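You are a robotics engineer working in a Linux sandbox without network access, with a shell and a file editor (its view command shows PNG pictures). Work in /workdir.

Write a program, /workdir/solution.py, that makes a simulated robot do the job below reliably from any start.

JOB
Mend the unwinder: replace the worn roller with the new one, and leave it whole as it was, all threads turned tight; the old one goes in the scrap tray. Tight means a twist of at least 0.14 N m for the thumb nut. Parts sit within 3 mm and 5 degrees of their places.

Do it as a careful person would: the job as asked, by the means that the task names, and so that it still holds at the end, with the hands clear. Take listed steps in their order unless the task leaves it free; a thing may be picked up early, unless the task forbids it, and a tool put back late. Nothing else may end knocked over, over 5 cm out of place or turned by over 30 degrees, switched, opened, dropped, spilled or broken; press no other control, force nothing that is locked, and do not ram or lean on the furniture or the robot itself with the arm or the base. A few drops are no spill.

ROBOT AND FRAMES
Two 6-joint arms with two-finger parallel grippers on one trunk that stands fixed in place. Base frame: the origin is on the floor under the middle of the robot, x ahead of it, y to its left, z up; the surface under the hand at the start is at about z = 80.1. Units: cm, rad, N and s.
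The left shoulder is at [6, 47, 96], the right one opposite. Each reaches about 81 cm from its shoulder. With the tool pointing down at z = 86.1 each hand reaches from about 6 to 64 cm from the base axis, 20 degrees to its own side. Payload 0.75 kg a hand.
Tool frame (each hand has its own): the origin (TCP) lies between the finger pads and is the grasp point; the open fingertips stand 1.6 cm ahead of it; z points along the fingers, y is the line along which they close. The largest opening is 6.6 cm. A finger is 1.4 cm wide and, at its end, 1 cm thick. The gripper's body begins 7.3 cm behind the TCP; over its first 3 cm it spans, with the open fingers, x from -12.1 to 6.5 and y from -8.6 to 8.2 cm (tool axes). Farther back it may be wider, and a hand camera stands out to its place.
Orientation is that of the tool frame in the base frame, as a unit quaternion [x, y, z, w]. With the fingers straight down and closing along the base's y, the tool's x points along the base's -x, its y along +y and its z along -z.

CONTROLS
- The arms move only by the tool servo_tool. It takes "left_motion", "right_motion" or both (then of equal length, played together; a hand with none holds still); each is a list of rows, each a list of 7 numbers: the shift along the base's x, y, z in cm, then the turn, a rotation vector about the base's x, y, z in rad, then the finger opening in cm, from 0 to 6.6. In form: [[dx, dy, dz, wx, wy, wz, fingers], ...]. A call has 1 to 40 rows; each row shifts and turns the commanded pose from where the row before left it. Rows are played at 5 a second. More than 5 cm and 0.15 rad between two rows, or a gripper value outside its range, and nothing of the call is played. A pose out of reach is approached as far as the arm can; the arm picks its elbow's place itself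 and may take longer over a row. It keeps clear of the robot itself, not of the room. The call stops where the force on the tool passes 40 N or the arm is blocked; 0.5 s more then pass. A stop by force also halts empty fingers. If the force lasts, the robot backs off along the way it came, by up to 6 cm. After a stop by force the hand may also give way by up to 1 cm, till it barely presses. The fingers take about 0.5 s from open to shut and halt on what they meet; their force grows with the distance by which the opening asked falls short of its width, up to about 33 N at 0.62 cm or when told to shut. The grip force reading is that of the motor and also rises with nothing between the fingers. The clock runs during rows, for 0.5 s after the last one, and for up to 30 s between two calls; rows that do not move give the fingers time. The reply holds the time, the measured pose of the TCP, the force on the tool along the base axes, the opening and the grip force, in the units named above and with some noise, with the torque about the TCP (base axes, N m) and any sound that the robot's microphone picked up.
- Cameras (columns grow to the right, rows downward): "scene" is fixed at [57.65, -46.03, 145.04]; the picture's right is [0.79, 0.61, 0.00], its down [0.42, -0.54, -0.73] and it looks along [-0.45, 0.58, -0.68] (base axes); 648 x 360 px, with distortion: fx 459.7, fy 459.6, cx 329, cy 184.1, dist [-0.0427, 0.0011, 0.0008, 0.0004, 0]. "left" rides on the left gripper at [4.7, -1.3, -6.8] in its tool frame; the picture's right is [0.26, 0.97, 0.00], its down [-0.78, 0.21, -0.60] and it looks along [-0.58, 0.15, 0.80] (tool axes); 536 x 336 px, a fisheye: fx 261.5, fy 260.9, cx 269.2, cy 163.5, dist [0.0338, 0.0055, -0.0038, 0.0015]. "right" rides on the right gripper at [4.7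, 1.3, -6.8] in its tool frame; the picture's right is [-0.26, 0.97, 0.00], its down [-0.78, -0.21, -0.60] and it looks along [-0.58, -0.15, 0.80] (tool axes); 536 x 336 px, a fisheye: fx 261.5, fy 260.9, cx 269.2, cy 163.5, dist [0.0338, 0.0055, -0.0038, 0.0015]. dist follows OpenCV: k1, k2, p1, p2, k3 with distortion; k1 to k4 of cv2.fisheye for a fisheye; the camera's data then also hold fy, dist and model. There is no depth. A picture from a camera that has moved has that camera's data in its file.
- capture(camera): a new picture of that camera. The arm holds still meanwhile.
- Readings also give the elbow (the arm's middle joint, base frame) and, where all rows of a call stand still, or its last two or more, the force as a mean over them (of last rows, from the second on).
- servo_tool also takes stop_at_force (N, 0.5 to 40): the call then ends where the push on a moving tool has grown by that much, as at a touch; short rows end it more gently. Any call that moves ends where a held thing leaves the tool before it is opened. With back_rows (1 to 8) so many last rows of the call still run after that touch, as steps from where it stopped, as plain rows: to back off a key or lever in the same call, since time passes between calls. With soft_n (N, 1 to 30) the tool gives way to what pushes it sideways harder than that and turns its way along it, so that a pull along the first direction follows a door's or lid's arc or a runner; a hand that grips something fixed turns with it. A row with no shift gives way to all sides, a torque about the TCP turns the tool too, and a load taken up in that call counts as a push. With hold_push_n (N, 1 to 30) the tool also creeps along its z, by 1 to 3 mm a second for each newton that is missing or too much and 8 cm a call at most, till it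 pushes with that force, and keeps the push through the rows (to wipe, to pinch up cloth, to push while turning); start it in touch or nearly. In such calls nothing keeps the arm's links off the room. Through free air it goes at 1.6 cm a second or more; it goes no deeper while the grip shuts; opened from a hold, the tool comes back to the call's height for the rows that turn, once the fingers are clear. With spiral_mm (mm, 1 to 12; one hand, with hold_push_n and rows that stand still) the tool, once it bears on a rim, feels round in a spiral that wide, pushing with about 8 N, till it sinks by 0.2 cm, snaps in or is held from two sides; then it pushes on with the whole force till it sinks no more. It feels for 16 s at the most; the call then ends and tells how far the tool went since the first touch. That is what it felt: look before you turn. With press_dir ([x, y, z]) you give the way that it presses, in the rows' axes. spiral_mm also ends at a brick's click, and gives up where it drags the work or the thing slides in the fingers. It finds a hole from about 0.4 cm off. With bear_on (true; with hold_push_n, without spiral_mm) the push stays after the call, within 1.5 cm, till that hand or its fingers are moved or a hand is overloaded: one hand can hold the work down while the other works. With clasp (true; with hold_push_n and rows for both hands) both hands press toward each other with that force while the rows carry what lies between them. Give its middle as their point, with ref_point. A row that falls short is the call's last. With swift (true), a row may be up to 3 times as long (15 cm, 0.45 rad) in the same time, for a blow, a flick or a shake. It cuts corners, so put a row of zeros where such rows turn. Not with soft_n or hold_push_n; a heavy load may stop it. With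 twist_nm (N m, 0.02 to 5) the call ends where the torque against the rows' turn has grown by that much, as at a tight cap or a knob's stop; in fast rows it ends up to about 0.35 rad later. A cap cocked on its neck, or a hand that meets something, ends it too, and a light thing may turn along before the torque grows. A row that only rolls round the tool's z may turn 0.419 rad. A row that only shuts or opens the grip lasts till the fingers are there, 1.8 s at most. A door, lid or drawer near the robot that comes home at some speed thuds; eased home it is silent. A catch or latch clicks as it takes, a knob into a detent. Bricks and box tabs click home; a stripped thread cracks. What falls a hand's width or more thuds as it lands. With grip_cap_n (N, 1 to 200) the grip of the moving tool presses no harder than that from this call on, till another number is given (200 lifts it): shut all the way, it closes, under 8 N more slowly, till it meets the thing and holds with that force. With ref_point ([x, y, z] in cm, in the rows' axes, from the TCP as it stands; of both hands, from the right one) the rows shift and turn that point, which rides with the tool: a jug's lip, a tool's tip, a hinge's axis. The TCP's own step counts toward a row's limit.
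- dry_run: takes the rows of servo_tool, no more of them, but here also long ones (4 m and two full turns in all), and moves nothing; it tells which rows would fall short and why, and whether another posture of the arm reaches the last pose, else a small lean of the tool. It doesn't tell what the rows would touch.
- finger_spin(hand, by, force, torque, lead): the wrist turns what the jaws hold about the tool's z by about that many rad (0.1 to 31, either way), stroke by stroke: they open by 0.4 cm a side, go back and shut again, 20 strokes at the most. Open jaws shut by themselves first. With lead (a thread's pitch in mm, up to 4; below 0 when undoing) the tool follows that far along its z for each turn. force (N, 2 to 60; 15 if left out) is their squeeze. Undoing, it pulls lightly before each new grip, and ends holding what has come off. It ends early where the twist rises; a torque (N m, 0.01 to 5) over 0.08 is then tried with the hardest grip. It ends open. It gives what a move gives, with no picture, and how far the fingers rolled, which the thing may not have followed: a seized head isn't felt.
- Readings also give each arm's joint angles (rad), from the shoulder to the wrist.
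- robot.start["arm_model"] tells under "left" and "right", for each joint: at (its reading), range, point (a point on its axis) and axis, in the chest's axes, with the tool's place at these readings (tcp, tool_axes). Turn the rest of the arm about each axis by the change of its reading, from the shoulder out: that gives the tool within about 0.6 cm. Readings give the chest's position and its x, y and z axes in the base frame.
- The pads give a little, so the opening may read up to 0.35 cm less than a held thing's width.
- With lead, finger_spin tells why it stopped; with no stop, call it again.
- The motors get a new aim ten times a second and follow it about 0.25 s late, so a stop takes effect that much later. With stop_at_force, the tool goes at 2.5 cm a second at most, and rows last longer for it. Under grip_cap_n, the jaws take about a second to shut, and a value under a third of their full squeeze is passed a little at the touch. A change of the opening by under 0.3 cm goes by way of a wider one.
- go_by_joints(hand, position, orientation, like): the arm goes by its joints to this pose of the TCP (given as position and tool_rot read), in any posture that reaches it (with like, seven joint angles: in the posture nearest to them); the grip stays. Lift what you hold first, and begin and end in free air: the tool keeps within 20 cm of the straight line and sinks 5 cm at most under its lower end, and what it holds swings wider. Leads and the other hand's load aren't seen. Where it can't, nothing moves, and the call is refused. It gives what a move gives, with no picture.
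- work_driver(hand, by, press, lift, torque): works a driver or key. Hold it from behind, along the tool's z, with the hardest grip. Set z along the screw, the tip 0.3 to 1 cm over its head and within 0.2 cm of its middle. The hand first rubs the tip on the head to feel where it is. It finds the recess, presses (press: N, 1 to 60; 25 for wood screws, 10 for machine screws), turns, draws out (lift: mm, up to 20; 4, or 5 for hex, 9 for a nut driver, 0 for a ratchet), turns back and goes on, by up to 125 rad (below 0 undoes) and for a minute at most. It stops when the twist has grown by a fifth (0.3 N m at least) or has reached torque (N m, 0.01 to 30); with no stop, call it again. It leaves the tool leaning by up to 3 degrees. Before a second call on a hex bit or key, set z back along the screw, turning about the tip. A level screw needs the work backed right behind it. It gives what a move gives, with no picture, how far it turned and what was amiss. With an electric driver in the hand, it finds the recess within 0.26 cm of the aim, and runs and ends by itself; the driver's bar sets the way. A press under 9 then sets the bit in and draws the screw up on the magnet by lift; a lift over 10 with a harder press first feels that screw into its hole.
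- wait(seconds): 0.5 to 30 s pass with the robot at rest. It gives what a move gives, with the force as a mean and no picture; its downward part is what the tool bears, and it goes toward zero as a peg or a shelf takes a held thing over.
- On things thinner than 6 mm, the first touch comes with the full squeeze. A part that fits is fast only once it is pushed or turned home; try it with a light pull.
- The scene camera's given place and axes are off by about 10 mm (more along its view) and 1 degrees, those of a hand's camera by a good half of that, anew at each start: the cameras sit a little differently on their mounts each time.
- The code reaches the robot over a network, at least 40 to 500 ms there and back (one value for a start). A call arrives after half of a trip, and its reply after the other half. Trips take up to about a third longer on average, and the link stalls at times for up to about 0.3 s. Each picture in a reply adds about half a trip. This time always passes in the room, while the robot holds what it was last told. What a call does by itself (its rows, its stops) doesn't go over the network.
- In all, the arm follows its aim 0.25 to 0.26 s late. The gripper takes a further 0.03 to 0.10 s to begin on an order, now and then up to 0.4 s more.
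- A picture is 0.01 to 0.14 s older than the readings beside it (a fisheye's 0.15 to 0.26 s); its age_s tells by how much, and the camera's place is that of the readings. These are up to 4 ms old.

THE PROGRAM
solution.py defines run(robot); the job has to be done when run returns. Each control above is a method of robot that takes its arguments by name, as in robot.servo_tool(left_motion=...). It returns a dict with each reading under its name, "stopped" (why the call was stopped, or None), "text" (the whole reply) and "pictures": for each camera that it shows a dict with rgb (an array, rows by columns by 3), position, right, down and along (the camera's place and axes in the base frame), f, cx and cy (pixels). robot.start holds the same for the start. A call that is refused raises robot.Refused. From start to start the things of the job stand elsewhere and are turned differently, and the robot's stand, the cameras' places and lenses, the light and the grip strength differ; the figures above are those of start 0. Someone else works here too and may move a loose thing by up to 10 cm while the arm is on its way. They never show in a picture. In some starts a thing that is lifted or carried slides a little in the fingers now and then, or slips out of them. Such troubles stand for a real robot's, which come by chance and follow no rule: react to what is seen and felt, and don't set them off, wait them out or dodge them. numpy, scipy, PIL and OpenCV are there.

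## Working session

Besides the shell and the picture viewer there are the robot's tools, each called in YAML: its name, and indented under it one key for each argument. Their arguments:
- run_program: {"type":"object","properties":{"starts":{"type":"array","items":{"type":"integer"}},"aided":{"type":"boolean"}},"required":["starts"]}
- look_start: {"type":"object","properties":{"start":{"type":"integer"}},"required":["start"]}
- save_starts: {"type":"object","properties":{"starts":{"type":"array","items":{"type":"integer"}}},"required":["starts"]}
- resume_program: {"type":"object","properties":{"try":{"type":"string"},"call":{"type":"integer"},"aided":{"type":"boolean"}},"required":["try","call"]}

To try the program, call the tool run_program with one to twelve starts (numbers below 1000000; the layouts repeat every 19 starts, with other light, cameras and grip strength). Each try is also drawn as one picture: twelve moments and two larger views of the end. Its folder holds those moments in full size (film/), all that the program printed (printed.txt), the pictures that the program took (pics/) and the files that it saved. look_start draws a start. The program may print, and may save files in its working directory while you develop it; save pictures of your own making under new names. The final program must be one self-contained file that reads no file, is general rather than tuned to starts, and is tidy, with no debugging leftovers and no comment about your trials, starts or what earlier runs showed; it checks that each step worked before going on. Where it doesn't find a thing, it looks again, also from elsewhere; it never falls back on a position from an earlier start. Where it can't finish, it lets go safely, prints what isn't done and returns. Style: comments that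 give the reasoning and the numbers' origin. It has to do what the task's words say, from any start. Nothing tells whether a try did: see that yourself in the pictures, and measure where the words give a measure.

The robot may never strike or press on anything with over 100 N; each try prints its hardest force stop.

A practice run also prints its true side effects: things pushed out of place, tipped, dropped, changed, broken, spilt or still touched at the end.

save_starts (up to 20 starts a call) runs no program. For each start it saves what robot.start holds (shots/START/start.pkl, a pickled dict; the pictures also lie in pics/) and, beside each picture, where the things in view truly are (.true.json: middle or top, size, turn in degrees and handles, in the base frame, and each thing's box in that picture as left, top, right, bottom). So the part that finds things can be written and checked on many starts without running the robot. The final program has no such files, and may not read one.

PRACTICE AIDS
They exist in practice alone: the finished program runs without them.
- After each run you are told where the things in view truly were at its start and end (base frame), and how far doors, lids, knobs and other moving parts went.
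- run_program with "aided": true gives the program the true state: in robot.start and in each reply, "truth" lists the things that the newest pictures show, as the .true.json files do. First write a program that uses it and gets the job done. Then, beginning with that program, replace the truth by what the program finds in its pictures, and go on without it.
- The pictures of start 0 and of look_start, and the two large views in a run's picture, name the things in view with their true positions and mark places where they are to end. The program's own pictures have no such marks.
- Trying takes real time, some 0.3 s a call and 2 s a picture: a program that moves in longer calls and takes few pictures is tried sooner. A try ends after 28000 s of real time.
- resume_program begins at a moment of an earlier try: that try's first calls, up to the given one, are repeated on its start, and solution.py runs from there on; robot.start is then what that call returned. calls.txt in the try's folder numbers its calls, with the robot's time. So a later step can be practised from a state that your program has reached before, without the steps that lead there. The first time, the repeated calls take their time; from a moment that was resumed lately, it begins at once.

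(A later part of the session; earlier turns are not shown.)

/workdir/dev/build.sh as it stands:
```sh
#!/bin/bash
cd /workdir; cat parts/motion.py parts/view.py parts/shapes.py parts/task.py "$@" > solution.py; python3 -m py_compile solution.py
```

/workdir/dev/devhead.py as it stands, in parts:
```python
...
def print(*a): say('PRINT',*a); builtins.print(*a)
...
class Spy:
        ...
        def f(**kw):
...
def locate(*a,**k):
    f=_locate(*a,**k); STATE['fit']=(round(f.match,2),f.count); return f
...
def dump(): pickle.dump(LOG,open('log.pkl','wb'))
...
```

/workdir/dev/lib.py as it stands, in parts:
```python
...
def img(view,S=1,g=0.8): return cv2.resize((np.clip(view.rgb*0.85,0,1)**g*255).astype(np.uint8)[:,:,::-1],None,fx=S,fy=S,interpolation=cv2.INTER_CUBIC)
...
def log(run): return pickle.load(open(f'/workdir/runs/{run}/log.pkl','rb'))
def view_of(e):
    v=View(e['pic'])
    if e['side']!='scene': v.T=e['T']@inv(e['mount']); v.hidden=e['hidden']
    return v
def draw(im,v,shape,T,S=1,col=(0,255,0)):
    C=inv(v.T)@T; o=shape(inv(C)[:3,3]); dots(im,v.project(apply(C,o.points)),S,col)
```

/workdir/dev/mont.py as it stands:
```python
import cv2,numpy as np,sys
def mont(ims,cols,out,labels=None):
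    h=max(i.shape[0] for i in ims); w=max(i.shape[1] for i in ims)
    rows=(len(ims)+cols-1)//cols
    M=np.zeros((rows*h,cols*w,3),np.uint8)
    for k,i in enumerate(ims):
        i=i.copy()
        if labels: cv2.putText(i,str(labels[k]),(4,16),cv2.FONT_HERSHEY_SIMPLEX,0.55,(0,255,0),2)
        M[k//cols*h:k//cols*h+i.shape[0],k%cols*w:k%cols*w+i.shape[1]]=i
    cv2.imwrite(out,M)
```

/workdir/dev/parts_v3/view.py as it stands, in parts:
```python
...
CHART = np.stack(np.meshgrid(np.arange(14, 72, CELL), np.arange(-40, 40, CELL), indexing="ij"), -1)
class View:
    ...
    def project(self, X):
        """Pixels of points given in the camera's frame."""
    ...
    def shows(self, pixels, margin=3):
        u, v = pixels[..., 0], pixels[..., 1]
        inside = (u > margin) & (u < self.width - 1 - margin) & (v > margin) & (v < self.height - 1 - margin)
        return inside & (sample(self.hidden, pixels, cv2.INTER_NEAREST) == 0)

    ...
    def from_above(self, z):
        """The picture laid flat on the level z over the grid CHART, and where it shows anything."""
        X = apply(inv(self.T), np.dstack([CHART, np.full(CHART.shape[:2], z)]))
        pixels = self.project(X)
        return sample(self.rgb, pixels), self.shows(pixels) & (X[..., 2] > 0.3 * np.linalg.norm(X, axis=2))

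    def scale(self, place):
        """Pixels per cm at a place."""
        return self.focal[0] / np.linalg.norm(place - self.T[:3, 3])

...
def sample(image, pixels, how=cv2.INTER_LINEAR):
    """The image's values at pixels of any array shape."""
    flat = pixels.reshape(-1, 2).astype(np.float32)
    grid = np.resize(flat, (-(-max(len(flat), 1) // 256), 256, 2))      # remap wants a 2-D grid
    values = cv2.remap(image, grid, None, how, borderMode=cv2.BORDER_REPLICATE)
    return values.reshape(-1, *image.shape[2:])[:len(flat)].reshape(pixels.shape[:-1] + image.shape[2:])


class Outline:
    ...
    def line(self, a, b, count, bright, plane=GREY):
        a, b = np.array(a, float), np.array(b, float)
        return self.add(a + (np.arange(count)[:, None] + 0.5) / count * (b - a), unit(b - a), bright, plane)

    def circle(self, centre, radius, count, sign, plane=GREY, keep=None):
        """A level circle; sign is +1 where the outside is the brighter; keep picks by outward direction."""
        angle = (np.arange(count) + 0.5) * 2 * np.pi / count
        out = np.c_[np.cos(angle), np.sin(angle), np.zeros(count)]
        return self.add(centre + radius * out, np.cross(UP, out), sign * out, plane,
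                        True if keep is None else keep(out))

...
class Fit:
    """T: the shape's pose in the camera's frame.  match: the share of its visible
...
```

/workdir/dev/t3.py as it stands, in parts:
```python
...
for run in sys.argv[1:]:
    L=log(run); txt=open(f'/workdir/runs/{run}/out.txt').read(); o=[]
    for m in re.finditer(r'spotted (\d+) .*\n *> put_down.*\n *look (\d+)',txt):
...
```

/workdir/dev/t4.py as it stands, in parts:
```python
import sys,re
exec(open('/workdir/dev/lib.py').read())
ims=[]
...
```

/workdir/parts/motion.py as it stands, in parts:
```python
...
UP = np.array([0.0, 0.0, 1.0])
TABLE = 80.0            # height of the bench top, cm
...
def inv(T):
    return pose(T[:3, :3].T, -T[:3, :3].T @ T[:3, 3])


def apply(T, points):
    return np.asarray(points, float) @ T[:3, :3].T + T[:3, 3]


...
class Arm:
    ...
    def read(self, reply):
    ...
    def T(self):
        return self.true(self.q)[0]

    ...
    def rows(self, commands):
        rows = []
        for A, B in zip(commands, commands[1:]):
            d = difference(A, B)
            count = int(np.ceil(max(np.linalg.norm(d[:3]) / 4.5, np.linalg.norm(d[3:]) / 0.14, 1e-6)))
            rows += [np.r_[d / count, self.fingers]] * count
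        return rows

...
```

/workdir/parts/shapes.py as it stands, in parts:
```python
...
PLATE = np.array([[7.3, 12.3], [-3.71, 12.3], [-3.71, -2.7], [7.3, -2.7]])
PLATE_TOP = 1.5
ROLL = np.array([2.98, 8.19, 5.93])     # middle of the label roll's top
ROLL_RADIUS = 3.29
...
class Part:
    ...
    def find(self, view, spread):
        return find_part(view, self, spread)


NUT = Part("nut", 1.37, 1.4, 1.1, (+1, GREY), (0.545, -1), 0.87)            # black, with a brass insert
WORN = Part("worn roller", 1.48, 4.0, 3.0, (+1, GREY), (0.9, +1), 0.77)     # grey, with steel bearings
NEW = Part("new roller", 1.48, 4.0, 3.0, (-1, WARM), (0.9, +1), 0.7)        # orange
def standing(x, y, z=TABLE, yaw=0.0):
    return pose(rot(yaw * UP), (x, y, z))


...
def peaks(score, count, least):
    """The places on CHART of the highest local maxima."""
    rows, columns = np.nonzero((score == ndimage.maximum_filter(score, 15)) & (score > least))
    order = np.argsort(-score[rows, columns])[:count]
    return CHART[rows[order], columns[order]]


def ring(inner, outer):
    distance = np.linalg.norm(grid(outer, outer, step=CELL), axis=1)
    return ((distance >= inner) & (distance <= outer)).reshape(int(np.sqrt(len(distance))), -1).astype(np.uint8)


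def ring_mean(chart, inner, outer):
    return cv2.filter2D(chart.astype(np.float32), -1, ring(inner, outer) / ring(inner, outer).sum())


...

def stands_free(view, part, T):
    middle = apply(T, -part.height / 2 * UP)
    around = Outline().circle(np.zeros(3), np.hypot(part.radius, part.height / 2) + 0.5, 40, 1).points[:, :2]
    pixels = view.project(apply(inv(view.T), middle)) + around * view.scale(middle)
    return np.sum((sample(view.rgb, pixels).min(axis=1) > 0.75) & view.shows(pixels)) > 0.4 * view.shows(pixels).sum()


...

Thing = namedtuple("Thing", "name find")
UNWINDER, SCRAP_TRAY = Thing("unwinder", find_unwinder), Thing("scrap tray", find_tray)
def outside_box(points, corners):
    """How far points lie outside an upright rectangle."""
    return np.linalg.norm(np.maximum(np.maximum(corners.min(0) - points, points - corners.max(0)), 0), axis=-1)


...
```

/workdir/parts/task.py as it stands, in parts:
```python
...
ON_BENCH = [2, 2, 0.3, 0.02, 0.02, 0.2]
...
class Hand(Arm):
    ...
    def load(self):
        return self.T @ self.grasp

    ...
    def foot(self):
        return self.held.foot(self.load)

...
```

View /workdir/view/a.png

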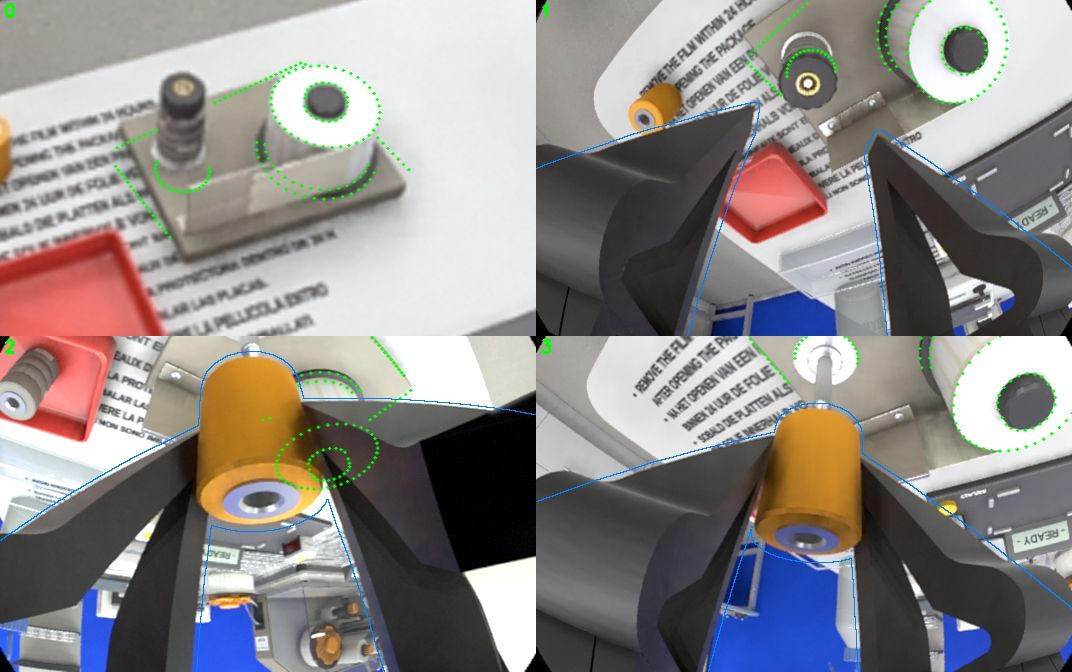

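```bash
cd /workdir; cat > dev/t5.py <<'E'
import sys,re
exec(open('/workdir/dev/lib.py').read())
P={p.name:p for p in (NUT,WORN,NEW)}
ims=[];lab=[]
for run in sys.argv[1:]:
    L=log(run); txt=open(f'/workdir/runs/{run}/out.txt').read()
    for m in re.finditer(r'SURVEY (nut|worn roller|new roller) (\d+) (\d+) \((\[.*\]), (.*), (.*)\)',txt):
        part=P[m[1]]; c=np.array(eval(m[4])); tilt=int(m[6])
        if c[2]>83.9 or (part is WORN and abs(c[2]-82.4)<.05): continue
        plain=abs(c[2]-80-part.height/2)<.05 and tilt==0
        e=L[int(m[3])]; v=view_of(e); f=part.find(v,ON_BENCH)
        ok=f and np.linalg.norm((part.foot(f.T)-c)[:2])<1.5
        if plain and ok: continue
        print(run[-2:],m[3],part.name,c,tilt,f and (round(f.match,2),part.foot(f.T)))
        im=img(v,2)
        if f: draw(im,v,part.outline,f.T,2)
        u=(v.project(apply(inv(v.T),c))*2).astype(int); im=cv2.copyMakeBorder(im,150,150,150,150,cv2.BORDER_CONSTANT)[u[1]+20:u[1]+280,u[0]+20:u[0]+280]; ims.append(im); lab.append(f'{run[-2:]}:{m[3]}')
mont(ims,6,'/workdir/view/a.png',lab)
E
export OMP_NUM_THREADS=1; python3 dev/t5.py $(cd runs; ls -d 022_*)
```

```text
87 31 worn roller [29.3 -2.7 82. ] 0 (0.83, array([60.49,  2.92, 79.87]))
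87 33 worn roller [29.3 -2.7 82. ] 0 None
89 21 nut [27.7  6.3 82.3] 0 None
89 24 nut [27.7  6.3 82.3] 0 None
91 46 worn roller [ 34.2 -14.3  81.5] 90 None
91 48 worn roller [ 34.2 -14.3  81.5] 90 None
92 23 nut [43.9 13.  81.4] 90 None
95 22 nut [30.1 -8.4 81.4] 90 None
95 24 nut [30.1 -8.4 81.4] 90 None
96 34 worn roller [41.  -5.7 83.6] 0 None
96 36 worn roller [41.  -5.7 83.6] 0 None
96 44 new roller [37.5 -5.6 83.6] 0 (0.99, array([37.94, -5.56, 80.68]))
96 46 new roller [37.5 -5.6 83.6] 0 (0.96, array([38.27, -6.46, 80.52]))
```

View /workdir/view/a.png

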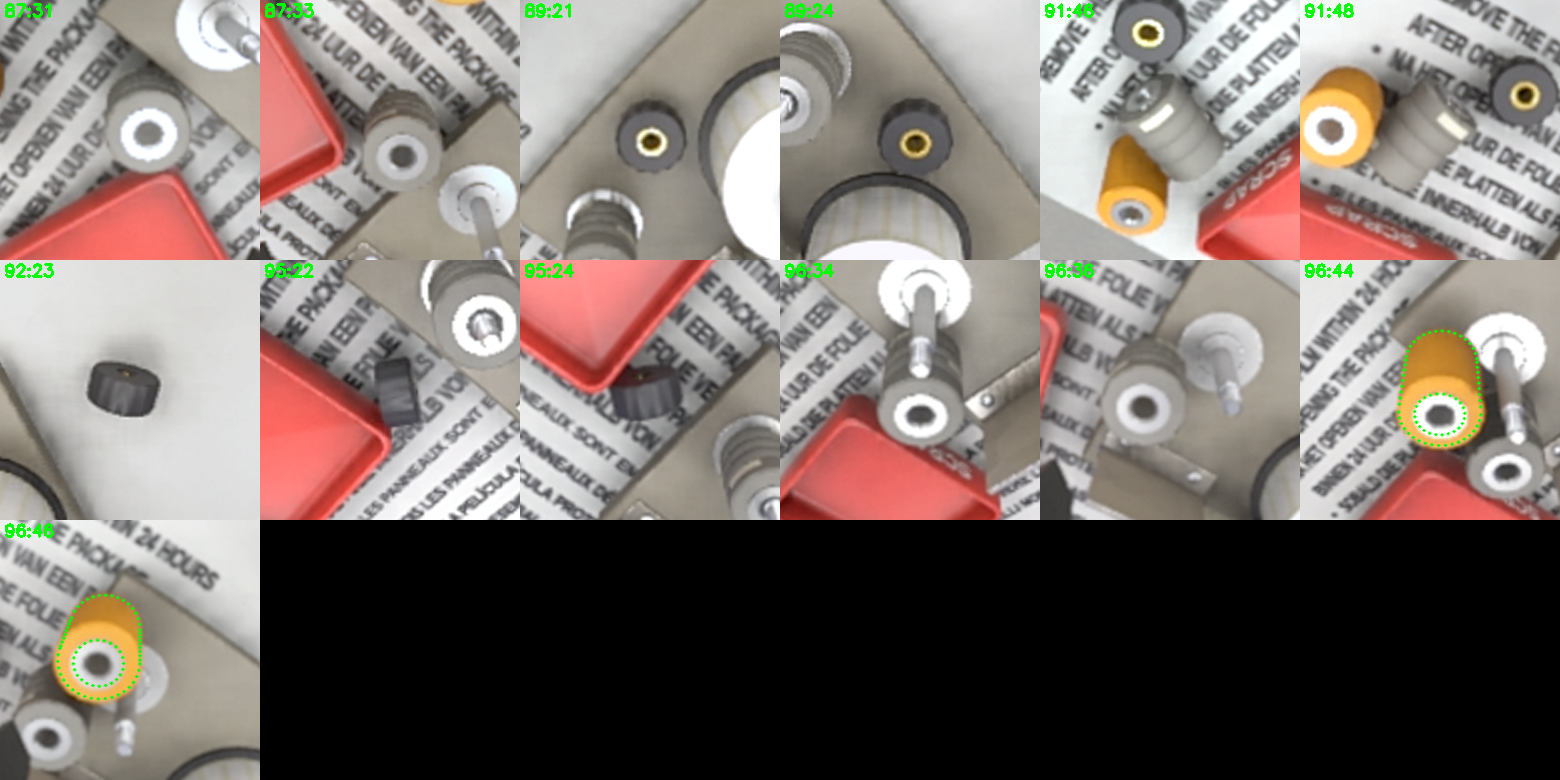

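```bash
cd /workdir; python3 - <<'E'
s=open('parts/shapes.py').read()
a=s.index('def stands_free('); b=s.index('Thing = namedtuple')
s=s[:a]+'''def surface(unwinder, places):
    """The height of what a loose part would rest on at these places: the label roll, the plate or the bench."""
    xy = (places[..., :2] - unwinder[:2, 3]) @ unwinder[:2, :2]
    return TABLE + np.select([np.linalg.norm(xy - ROLL[:2], axis=-1) < ROLL_RADIUS, outside_box(xy, PLATE) == 0],
                             [ROLL[2], PLATE_TOP], 0.0)


def part_scores(view, part, level):
    """Charts that peak where the part may be, if it rests on this level."""
    rgb, seen = view.from_above(level + part.height)
    red, green, blue = np.moveaxis(rgb, 2, 0)
    if part is NEW:
        return [ring_mean(seen & (green > 1.5 * blue) & (green - blue > 0.12) & (red > 0.95 * green), 0, 1.4) - 0.3]
    # The metal insert: a warm ring in the nut, and a light ring round the dark bore in a roller.
    if part is NUT:
        insert = ring_mean(green - blue, 0.3, 0.6) - 2 * ring_mean(np.abs(green - blue), 0.9, 1.3) - 0.02
    else:
        insert = ring_mean(blue, 0.5, 0.8) - np.maximum(ring_mean(blue, 0, 0.25), ring_mean(blue, 1.05, 1.35)) - 0.05
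    # Or a patch that is darker than all round it, the print and the insert being wiped out.
    rgb, around = view.from_above(level + min(part.radius, part.height))
    plain = cv2.morphologyEx(np.where(around, np.minimum(rgb.max(axis=2), 1), 0.7), cv2.MORPH_CLOSE, ring(0, 0.5))
    plain = cv2.morphologyEx(plain, cv2.MORPH_OPEN, ring(0, part.core[0] + 0.15))
    size = np.hypot(part.radius, part.height / 2)
    return [insert * seen, (ring_mean(plain, size + 0.3, size + 0.9) - ring_mean(plain, 0, size / 2) - 0.08) * around]


def colour_of(view, part, T):
    """The median colour inside the part's silhouette."""
    hull = apply(T, 0.75 * part.hull() - 0.125 * part.height * UP)
    return np.median(sample(view.rgb, view.project(apply(inv(view.T), hull))), axis=0)


def part_fits(view, part, unwinder):
    spindle, hub = (np.linalg.norm(CHART - apply(unwinder, axis)[:2], axis=2) for axis in (np.zeros(3), ROLL))
    fits = []
    for level, count in ((TABLE, 4), (TABLE + PLATE_TOP, 2), (TABLE + ROLL[2], 1)):
        there = (surface(unwinder, CHART) == level) & (spindle > 1.5) & (hub > 2) & (hub < 27)
        for x, y in np.concatenate([peaks(score * there, count, 0) for score in part_scores(view, part, level)]):
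            fits.append(locate(view, part.outline, [standing(x, y, level + part.height)], (1.2, 1.2, 0), ON_BENCH, 0.1))
            guesses = [standing(x, y, level, yaw) for yaw in np.arange(0, np.pi, 0.26)]
            fit = locate(view, part.lying_outline, guesses, (1.0, 1.0, 0), ON_BENCH, 0.1, tries=2)
            fits.append(Fit(fit.T @ part.lying, fit.match, fit.count))
    return fits


'''+s[b:]
open('parts/shapes.py','w').write(s)
E
cat > dev/evalparts.py <<'E'
import sys
exec(open('/workdir/dev/lib.py').read())
R=[]; tag=sys.argv[1]
for run in sys.argv[2:]:
    L=log(run); unw=None; n=0
    for i,e in enumerate(L):
        if e['side']!='scene':
            unw=e['unw']
            if e['held'] or e['T'][2,3]<93.5: continue
        if unw is None or i<10: continue
        n+=1
        if not run.startswith('022') and n%2: continue
        v=view_of(e)
        for part,name in ((NUT,'thumb nut'),(WORN,'worn roller'),(NEW,'new roller')):
            t=e['truth'].get(name)
            if not t: continue
            c=np.array(t['centre'])
            if np.linalg.norm(c[:2]-unw[:2,3])<1.2 and c[2]>83.9: continue
            vis=v.shows(v.project(apply(inv(v.T),c))[None],12)[0] and c[2]>80
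            t0=time.time(); F=part_fits(v,part,unw); dt=time.time()-t0; rows=[]
            for a in F:
                if a.match<.55 or a.count<20: continue
                d=np.linalg.norm((part.foot(a.T)-c)[:2]); near=d<(5 if e['side']=='scene' else 1.8)
                good=near and abs(abs(a.T[2,2])-abs(np.cos(np.radians(t['tilt']))))<.5
                rows.append(dict(kind='T' if good else 'N' if near else 'F',T=a.T,match=a.match,count=a.count,up=abs(a.T[2,2])>.5,colour=colour_of(v,part,a.T)))
            R.append(dict(run=run,i=i,part=name,vis=vis,scene=e['side']=='scene',z=e['T'][2,3] if 'T' in e else 0,c=c,tilt=t['tilt'],rows=rows,dt=dt))
pickle.dump(R,open(f'/workdir/dev/R{tag}.pkl','wb'))
E
export OMP_NUM_THREADS=1; cd runs; A=$(ls -d 022_start8* 022_start91 021_start6* 021_start7[567] 019_start31); B=$(ls -d 022_start9[2-6] 021_start8* 020_start75); cd ..; time (python3 dev/evalparts.py a $A & python3 dev/evalparts.py b $B; wait)
```

```text
real	5m10.270s
user	10m8.063s
sys	0m2.006s
```

```bash
cd /workdir; cat > dev/t6.py <<'E'
exec(open('/workdir/dev/lib.py').read())
R=pickle.load(open('dev/Ra.pkl','rb'))+pickle.load(open('dev/Rb.pkl','rb'))
print(len(R),np.mean([r['dt'] for r in R]))
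q=lambda x,p=(0,5,50,95,100): np.percentile(x,p).round(2) if len(x) else None
for part in ('thumb nut','worn roller','new roller'):
  for scene in (False,True):
    for up in (True,False):
        T=[max((w for w in r['rows'] if w['kind']=='T' and w['up']==up),key=lambda w:w['match'],default=None) for r in R if r['part']==part and r['vis'] and r['scene']==scene and (r['tilt']<45)==up]
        G=[t for t in T if t]; F=[w for r in R if r['part']==part and r['scene']==scene for w in r['rows'] if w['kind']!='T' and w['up']==up and w['match']>.7]
        print(part,'scene' if scene else 'hand','up' if up else 'lie','true',len(G),'/',len(T),'match',q([t['match'] for t in G]),'false>.7',len(F),q([t['match'] for t in F],(50,90,100)))
        if G and not scene: print('      true grey',q([t['colour'].mean() for t in G]),'chroma',q([np.ptp(t['colour']) for t in G],(50,95,100)),'| false grey',q([t['colour'].mean() for t in F]))
E
python3 dev/t6.py
```

```text
558 1.0910315223064901
thumb nut hand up true 58 / 67 match [0.61 0.83 1.   1.   1.  ] false>.7 32 [1. 1. 1.]
      true grey [0.24 0.29 0.39 0.5  1.08] chroma [0.01 0.04 0.09] | false grey [0.27 0.27 0.37 0.47 0.49]
thumb nut hand lie true 14 / 18 match [0.71 0.73 0.8  0.98 1.  ] false>.7 211 [0.76 0.86 0.98]
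      true grey [0.19 0.22 0.28 0.39 0.41] chroma [0.02 0.03 0.03] | false grey [0.19 0.26 0.42 0.72 1.08]
thumb nut scene up true 42 / 44 match [0.89 0.89 1.   1.   1.  ] false>.7 2 [0.71 0.71 0.71]
thumb nut scene lie true 5 / 10 match [0.67 0.67 0.71 0.76 0.76] false>.7 70 [0.76 0.83 0.9 ]
worn roller hand up true 12 / 55 match [0.55 0.56 0.71 1.   1.  ] false>.7 57 [0.85 0.98 1.  ]
      true grey [0.3  0.31 0.53 0.68 0.68] chroma [0.05 0.18 0.19] | false grey [0.14 0.47 0.73 0.87 0.94]
worn roller hand lie true 2 / 9 match [0.59 0.6  0.66 0.72 0.73] false>.7 143 [0.76 0.85 0.98]
      true grey [0.46 0.47 0.53 0.59 0.6 ] chroma [0.03 0.03 0.03] | false grey [0.17 0.31 0.52 0.85 1.02]
worn roller scene up true 9 / 25 match [0.55 0.58 0.71 0.92 1.  ] false>.7 18 [0.84 0.98 1.  ]
worn roller scene lie true 2 / 3 match [0.7 0.7 0.7 0.7 0.7] false>.7 44 [0.74 0.85 0.91]
new roller hand up true 84 / 107 match [0.82 0.91 1.   1.   1.  ] false>.7 3 [0.87 0.9  0.91]
      true grey [0.49 0.52 0.73 0.87 0.94] chroma [0.71 0.9  1.11] | false grey [0.63 0.63 0.63 0.65 0.65]
new roller hand lie true 0 / 0 match None false>.7 2 [0.7 0.7 0.7]
new roller scene up true 41 / 63 match [0.55 0.73 1.   1.   1.  ] false>.7 0 None
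new roller scene lie true 0 / 0 match None false>.7 0 None
```

```bash
cd /workdir; cat > dev/t7.py <<'E'
exec(open('/workdir/dev/lib.py').read())
import functools
log=functools.lru_cache(3)(log)
R=pickle.load(open('dev/Ra.pkl','rb'))+pickle.load(open('dev/Rb.pkl','rb'))
P={'thumb nut':NUT,'worn roller':WORN,'new roller':NEW}
def crop(r,c,T=None):
    v=view_of(log(r['run'])[r['i']]); S=min(4,22/v.scale(c)); im=img(v,S)
    if T is not None: draw(im,v,P[r['part']].outline,T,S)
    u=(v.project(apply(inv(v.T),c))*S).astype(int); return cv2.copyMakeBorder(im,80,80,80,80,cv2.BORDER_CONSTANT)[u[1]+10:u[1]+150,u[0]+10:u[0]+150]
ims=[];lab=[]
for part in ('thumb nut','worn roller'):
    for up in (True,False):
        F=[]
        for r in R:
            if r['part']!=part or r['scene']: continue
            f=[w for w in r['rows'] if w['kind']=='F' and w['up']==up and w['match']>.7 and (w['colour'].mean()<.52 or part!='thumb nut') and np.ptp(w['colour'])<.22]
            if f: F.append((max(f,key=lambda w:w['match']),r))
        F.sort(key=lambda x:-x[0]['match']); F=F[:33:3] if len(F)>22 else F[:11]
        for w,r in sorted(F,key=lambda x:x[1]['run']): ims.append(crop(r,P[part].foot(w['T'])+.5*UP,w['T'])); lab.append(f"{r['run'][-2:]}:{r['i']} {w['match']:.2f}")
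        while len(ims)%11: ims.append(np.zeros((140,140,3),np.uint8)); lab.append('')
for part in P:
    M=[r for r in R if r['part']==part and not r['scene'] and r['vis'] and not any(w['kind']=='T' and w['match']>.7 for w in r['rows']) and not (part=='worn roller' and abs(r['c'][2]-82.4)<.05)]
    print(part,len(M))
    for r in M[::max(1,len(M)//11)][:11]: ims.append(crop(r,r['c'])); lab.append(f"{r['run'][-2:]}:{r['i']} z{r['z']-80:.0f}")
    while len(ims)%11: ims.append(np.zeros((140,140,3),np.uint8)); lab.append('')
mont(ims,11,'/workdir/view/a.png',lab)
E
python3 dev/t7.py
```

```text
thumb nut 14
worn roller 29
new roller 23
```

View /workdir/view/a.png

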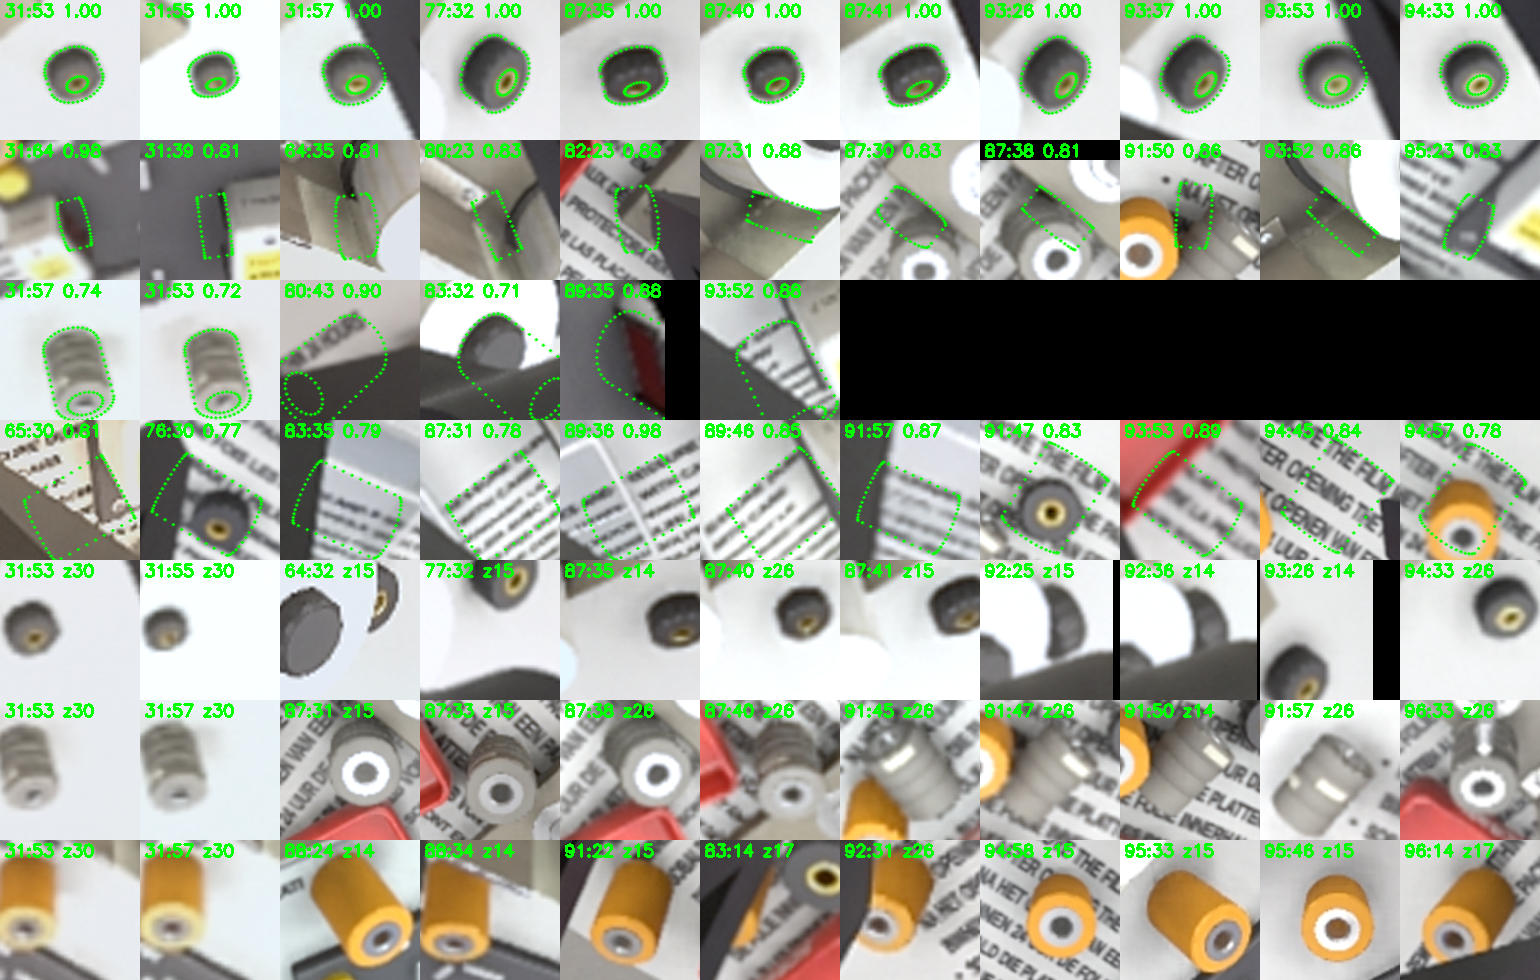

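```bash
cd /workdir; cat > dev/t8.py <<'E'
exec(open('/workdir/dev/lib.py').read())
import functools
log=functools.lru_cache(3)(log)
R=pickle.load(open('dev/Ra.pkl','rb'))+pickle.load(open('dev/Rb.pkl','rb'))
P={'thumb nut':NUT,'worn roller':WORN,'new roller':NEW}
def feats(view,part,T):
    hull=view.project(apply(inv(view.T)@T,part.hull())); sc=view.scale(T[:3,3])
    ang=np.arange(32)*np.pi/16; out=np.c_[np.cos(ang),np.sin(ang)]
    # support points of a smooth hull
    ring_=cv2.convexHull(hull.astype(np.float32))[:,0]; ring_=np.r_[ring_,ring_[:1]]
    d=np.r_[0,np.cumsum(np.linalg.norm(np.diff(ring_,axis=0),axis=1))]; t=np.linspace(0,d[-1],40,endpoint=False)
    rim=np.c_[np.interp(t,d,ring_[:,0]),np.interp(t,d,ring_[:,1])]; out=rim-rim.mean(0); out/=np.linalg.norm(out,axis=1)[:,None]
    ins=sample(view.rgb,rim-0.35*sc*out); col=np.median(ins,axis=0)
    o=sample(view.rgb,rim+np.array([0.25,0.5,0.75])[:,None,None]*sc*out)
    plain=np.abs(ins-col).max(1)<0.15; dist=(o-col).max(2).max(0)>0.2; vis=view.shows(rim)
    return col,plain[vis].mean() if vis.any() else 0,(plain&dist).mean(),vis.mean()
D=[]
for r in sorted(R,key=lambda r:r['run']):
    v=None
    for w in r['rows']:
        v=v or view_of(log(r['run'])[r['i']]); part=P[r['part']]
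        f=part.foot(w['T']); d=np.linalg.norm((f-r['c'])[:2]); near=d<(5 if r['scene'] else 0.5+0.09*np.linalg.norm(f-v.T[:3,3]))
        w['kind']='T' if near and w['up']==(r['tilt']<45) else 'N' if near else 'F'
        w['colour'],w['plain'],w['dist'],w['vis']=feats(v,part,w['T'])
pickle.dump(R,open('dev/R.pkl','wb'))
W=Hh=300; im=np.full((2*Hh,4*W,3),255,np.uint8)
for k,(part,up) in enumerate([(p,u) for p in ('thumb nut','worn roller') for u in (True,False)]):
  for scene in (0,1):
    cv2.rectangle(im,(k*W,scene*Hh),(k*W+W,scene*Hh+Hh),(0,0,0)); cv2.putText(im,f'{part} {"up" if up else "lie"} {"scene" if scene else "hand"}',(k*W+3,scene*Hh+Hh-5),0,.45,(0,0,0))
    for g in np.arange(.6,1,.1): cv2.line(im,(k*W+int((g-.5)*580),scene*Hh),(k*W+int((g-.5)*580),scene*Hh+Hh),(220,220,220))
    for g in np.arange(.2,1,.2): cv2.line(im,(k*W,scene*Hh+int((1.03-g)*280)),(k*W+W,scene*Hh+int((1.03-g)*280)),(220,220,220))
    for kind,col in (('F',(0,0,255)),('N',(255,150,0)),('T',(0,170,0))):
      for r in R:
        if r['part']!=part or r['scene']!=scene or (part=='worn roller' and abs(r['c'][2]-82.4)<.05 and kind!='F'): continue
        for w in r['rows']:
            g=w['colour'].mean(); ok=np.ptp(w['colour'])<.25 and w['vis']>.7 and (g<.55 if part=='thumb nut' else .3<g<.85)
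            if w['kind']==kind and w['up']==up and ok: cv2.circle(im,(k*W+int((w['match']-.5)*580+np.random.randn()*1.5),scene*Hh+int((1.03-w['dist'])*280+np.random.randn()*1.5)),2,col,-1)
cv2.imwrite('view/a.png',im)
E
python3 dev/t8.py
```

```text
(no output)
```

View /workdir/view/a.png

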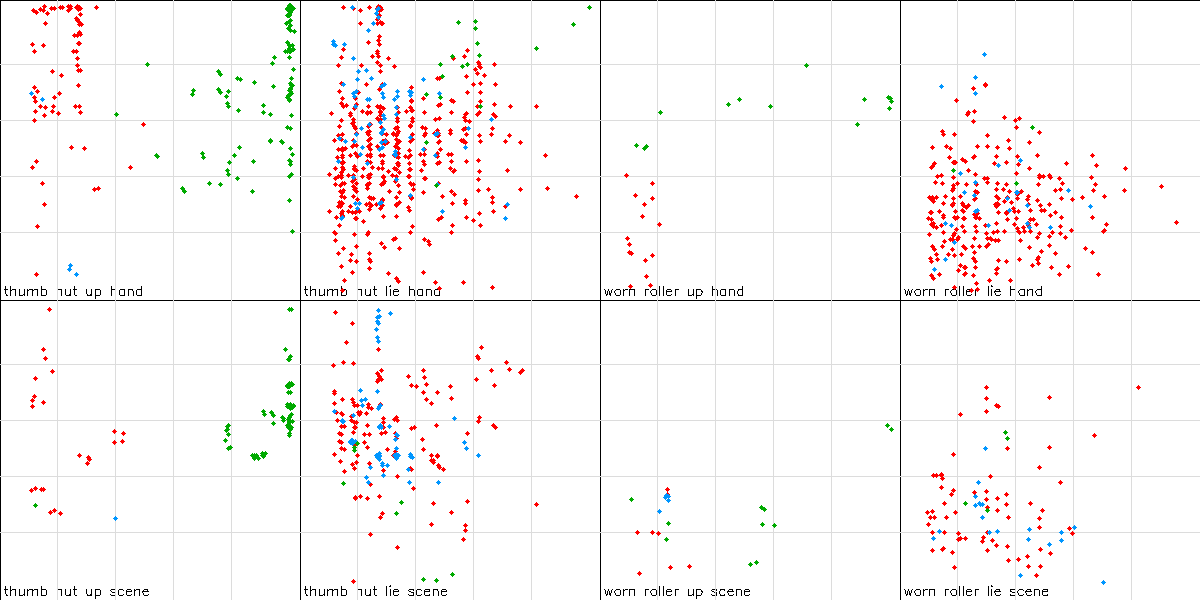

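```bash
cd /workdir; ls; ls dev parts; wc -l parts/*.py dev/*.py; cat dev/build.sh
```

```text
__pycache__
dev
parts
pics
runs
shots
solution.py
start0
view
dev:
R.pkl
Ra.pkl
Rb.pkl
ba_fingers.py
ba_unw.py
build.sh
cam.py
devhead.py
evalparts.py
exp.py
exp2.py
explore1.py
fingers.pkl
g.sh
head.py
kin.py
lib.py
mont.py
motion_v1.py
o.sh
parts_v2
parts_v3
see.py
showlog.py
t1.py
t2.py
t3.py
t4.py
t5.py
t6.py
t7.py
t8.py
trays.py
unw.pkl

parts:
motion.py
shapes.py
task.py
view.py
   259 parts/motion.py
   249 parts/shapes.py
   671 parts/task.py
   270 parts/view.py
    62 dev/ba_fingers.py
   115 dev/ba_unw.py
    17 dev/cam.py
   101 dev/devhead.py
    27 dev/evalparts.py
    27 dev/exp.py
     6 dev/exp2.py
    39 dev/explore1.py
    44 dev/head.py
    23 dev/kin.py
    30 dev/lib.py
    10 dev/mont.py
   179 dev/motion_v1.py
     8 dev/see.py
    13 dev/showlog.py
    20 dev/t1.py
    32 dev/t2.py
    14 dev/t3.py
    10 dev/t4.py
    18 dev/t5.py
    11 dev/t6.py
    26 dev/t7.py
    38 dev/t8.py
    11 dev/trays.py
  2330 total
#!/bin/bash
cd /workdir; cat parts/motion.py parts/view.py parts/shapes.py parts/task.py "$@" > solution.py; python3 -m py_compile solution.py
```

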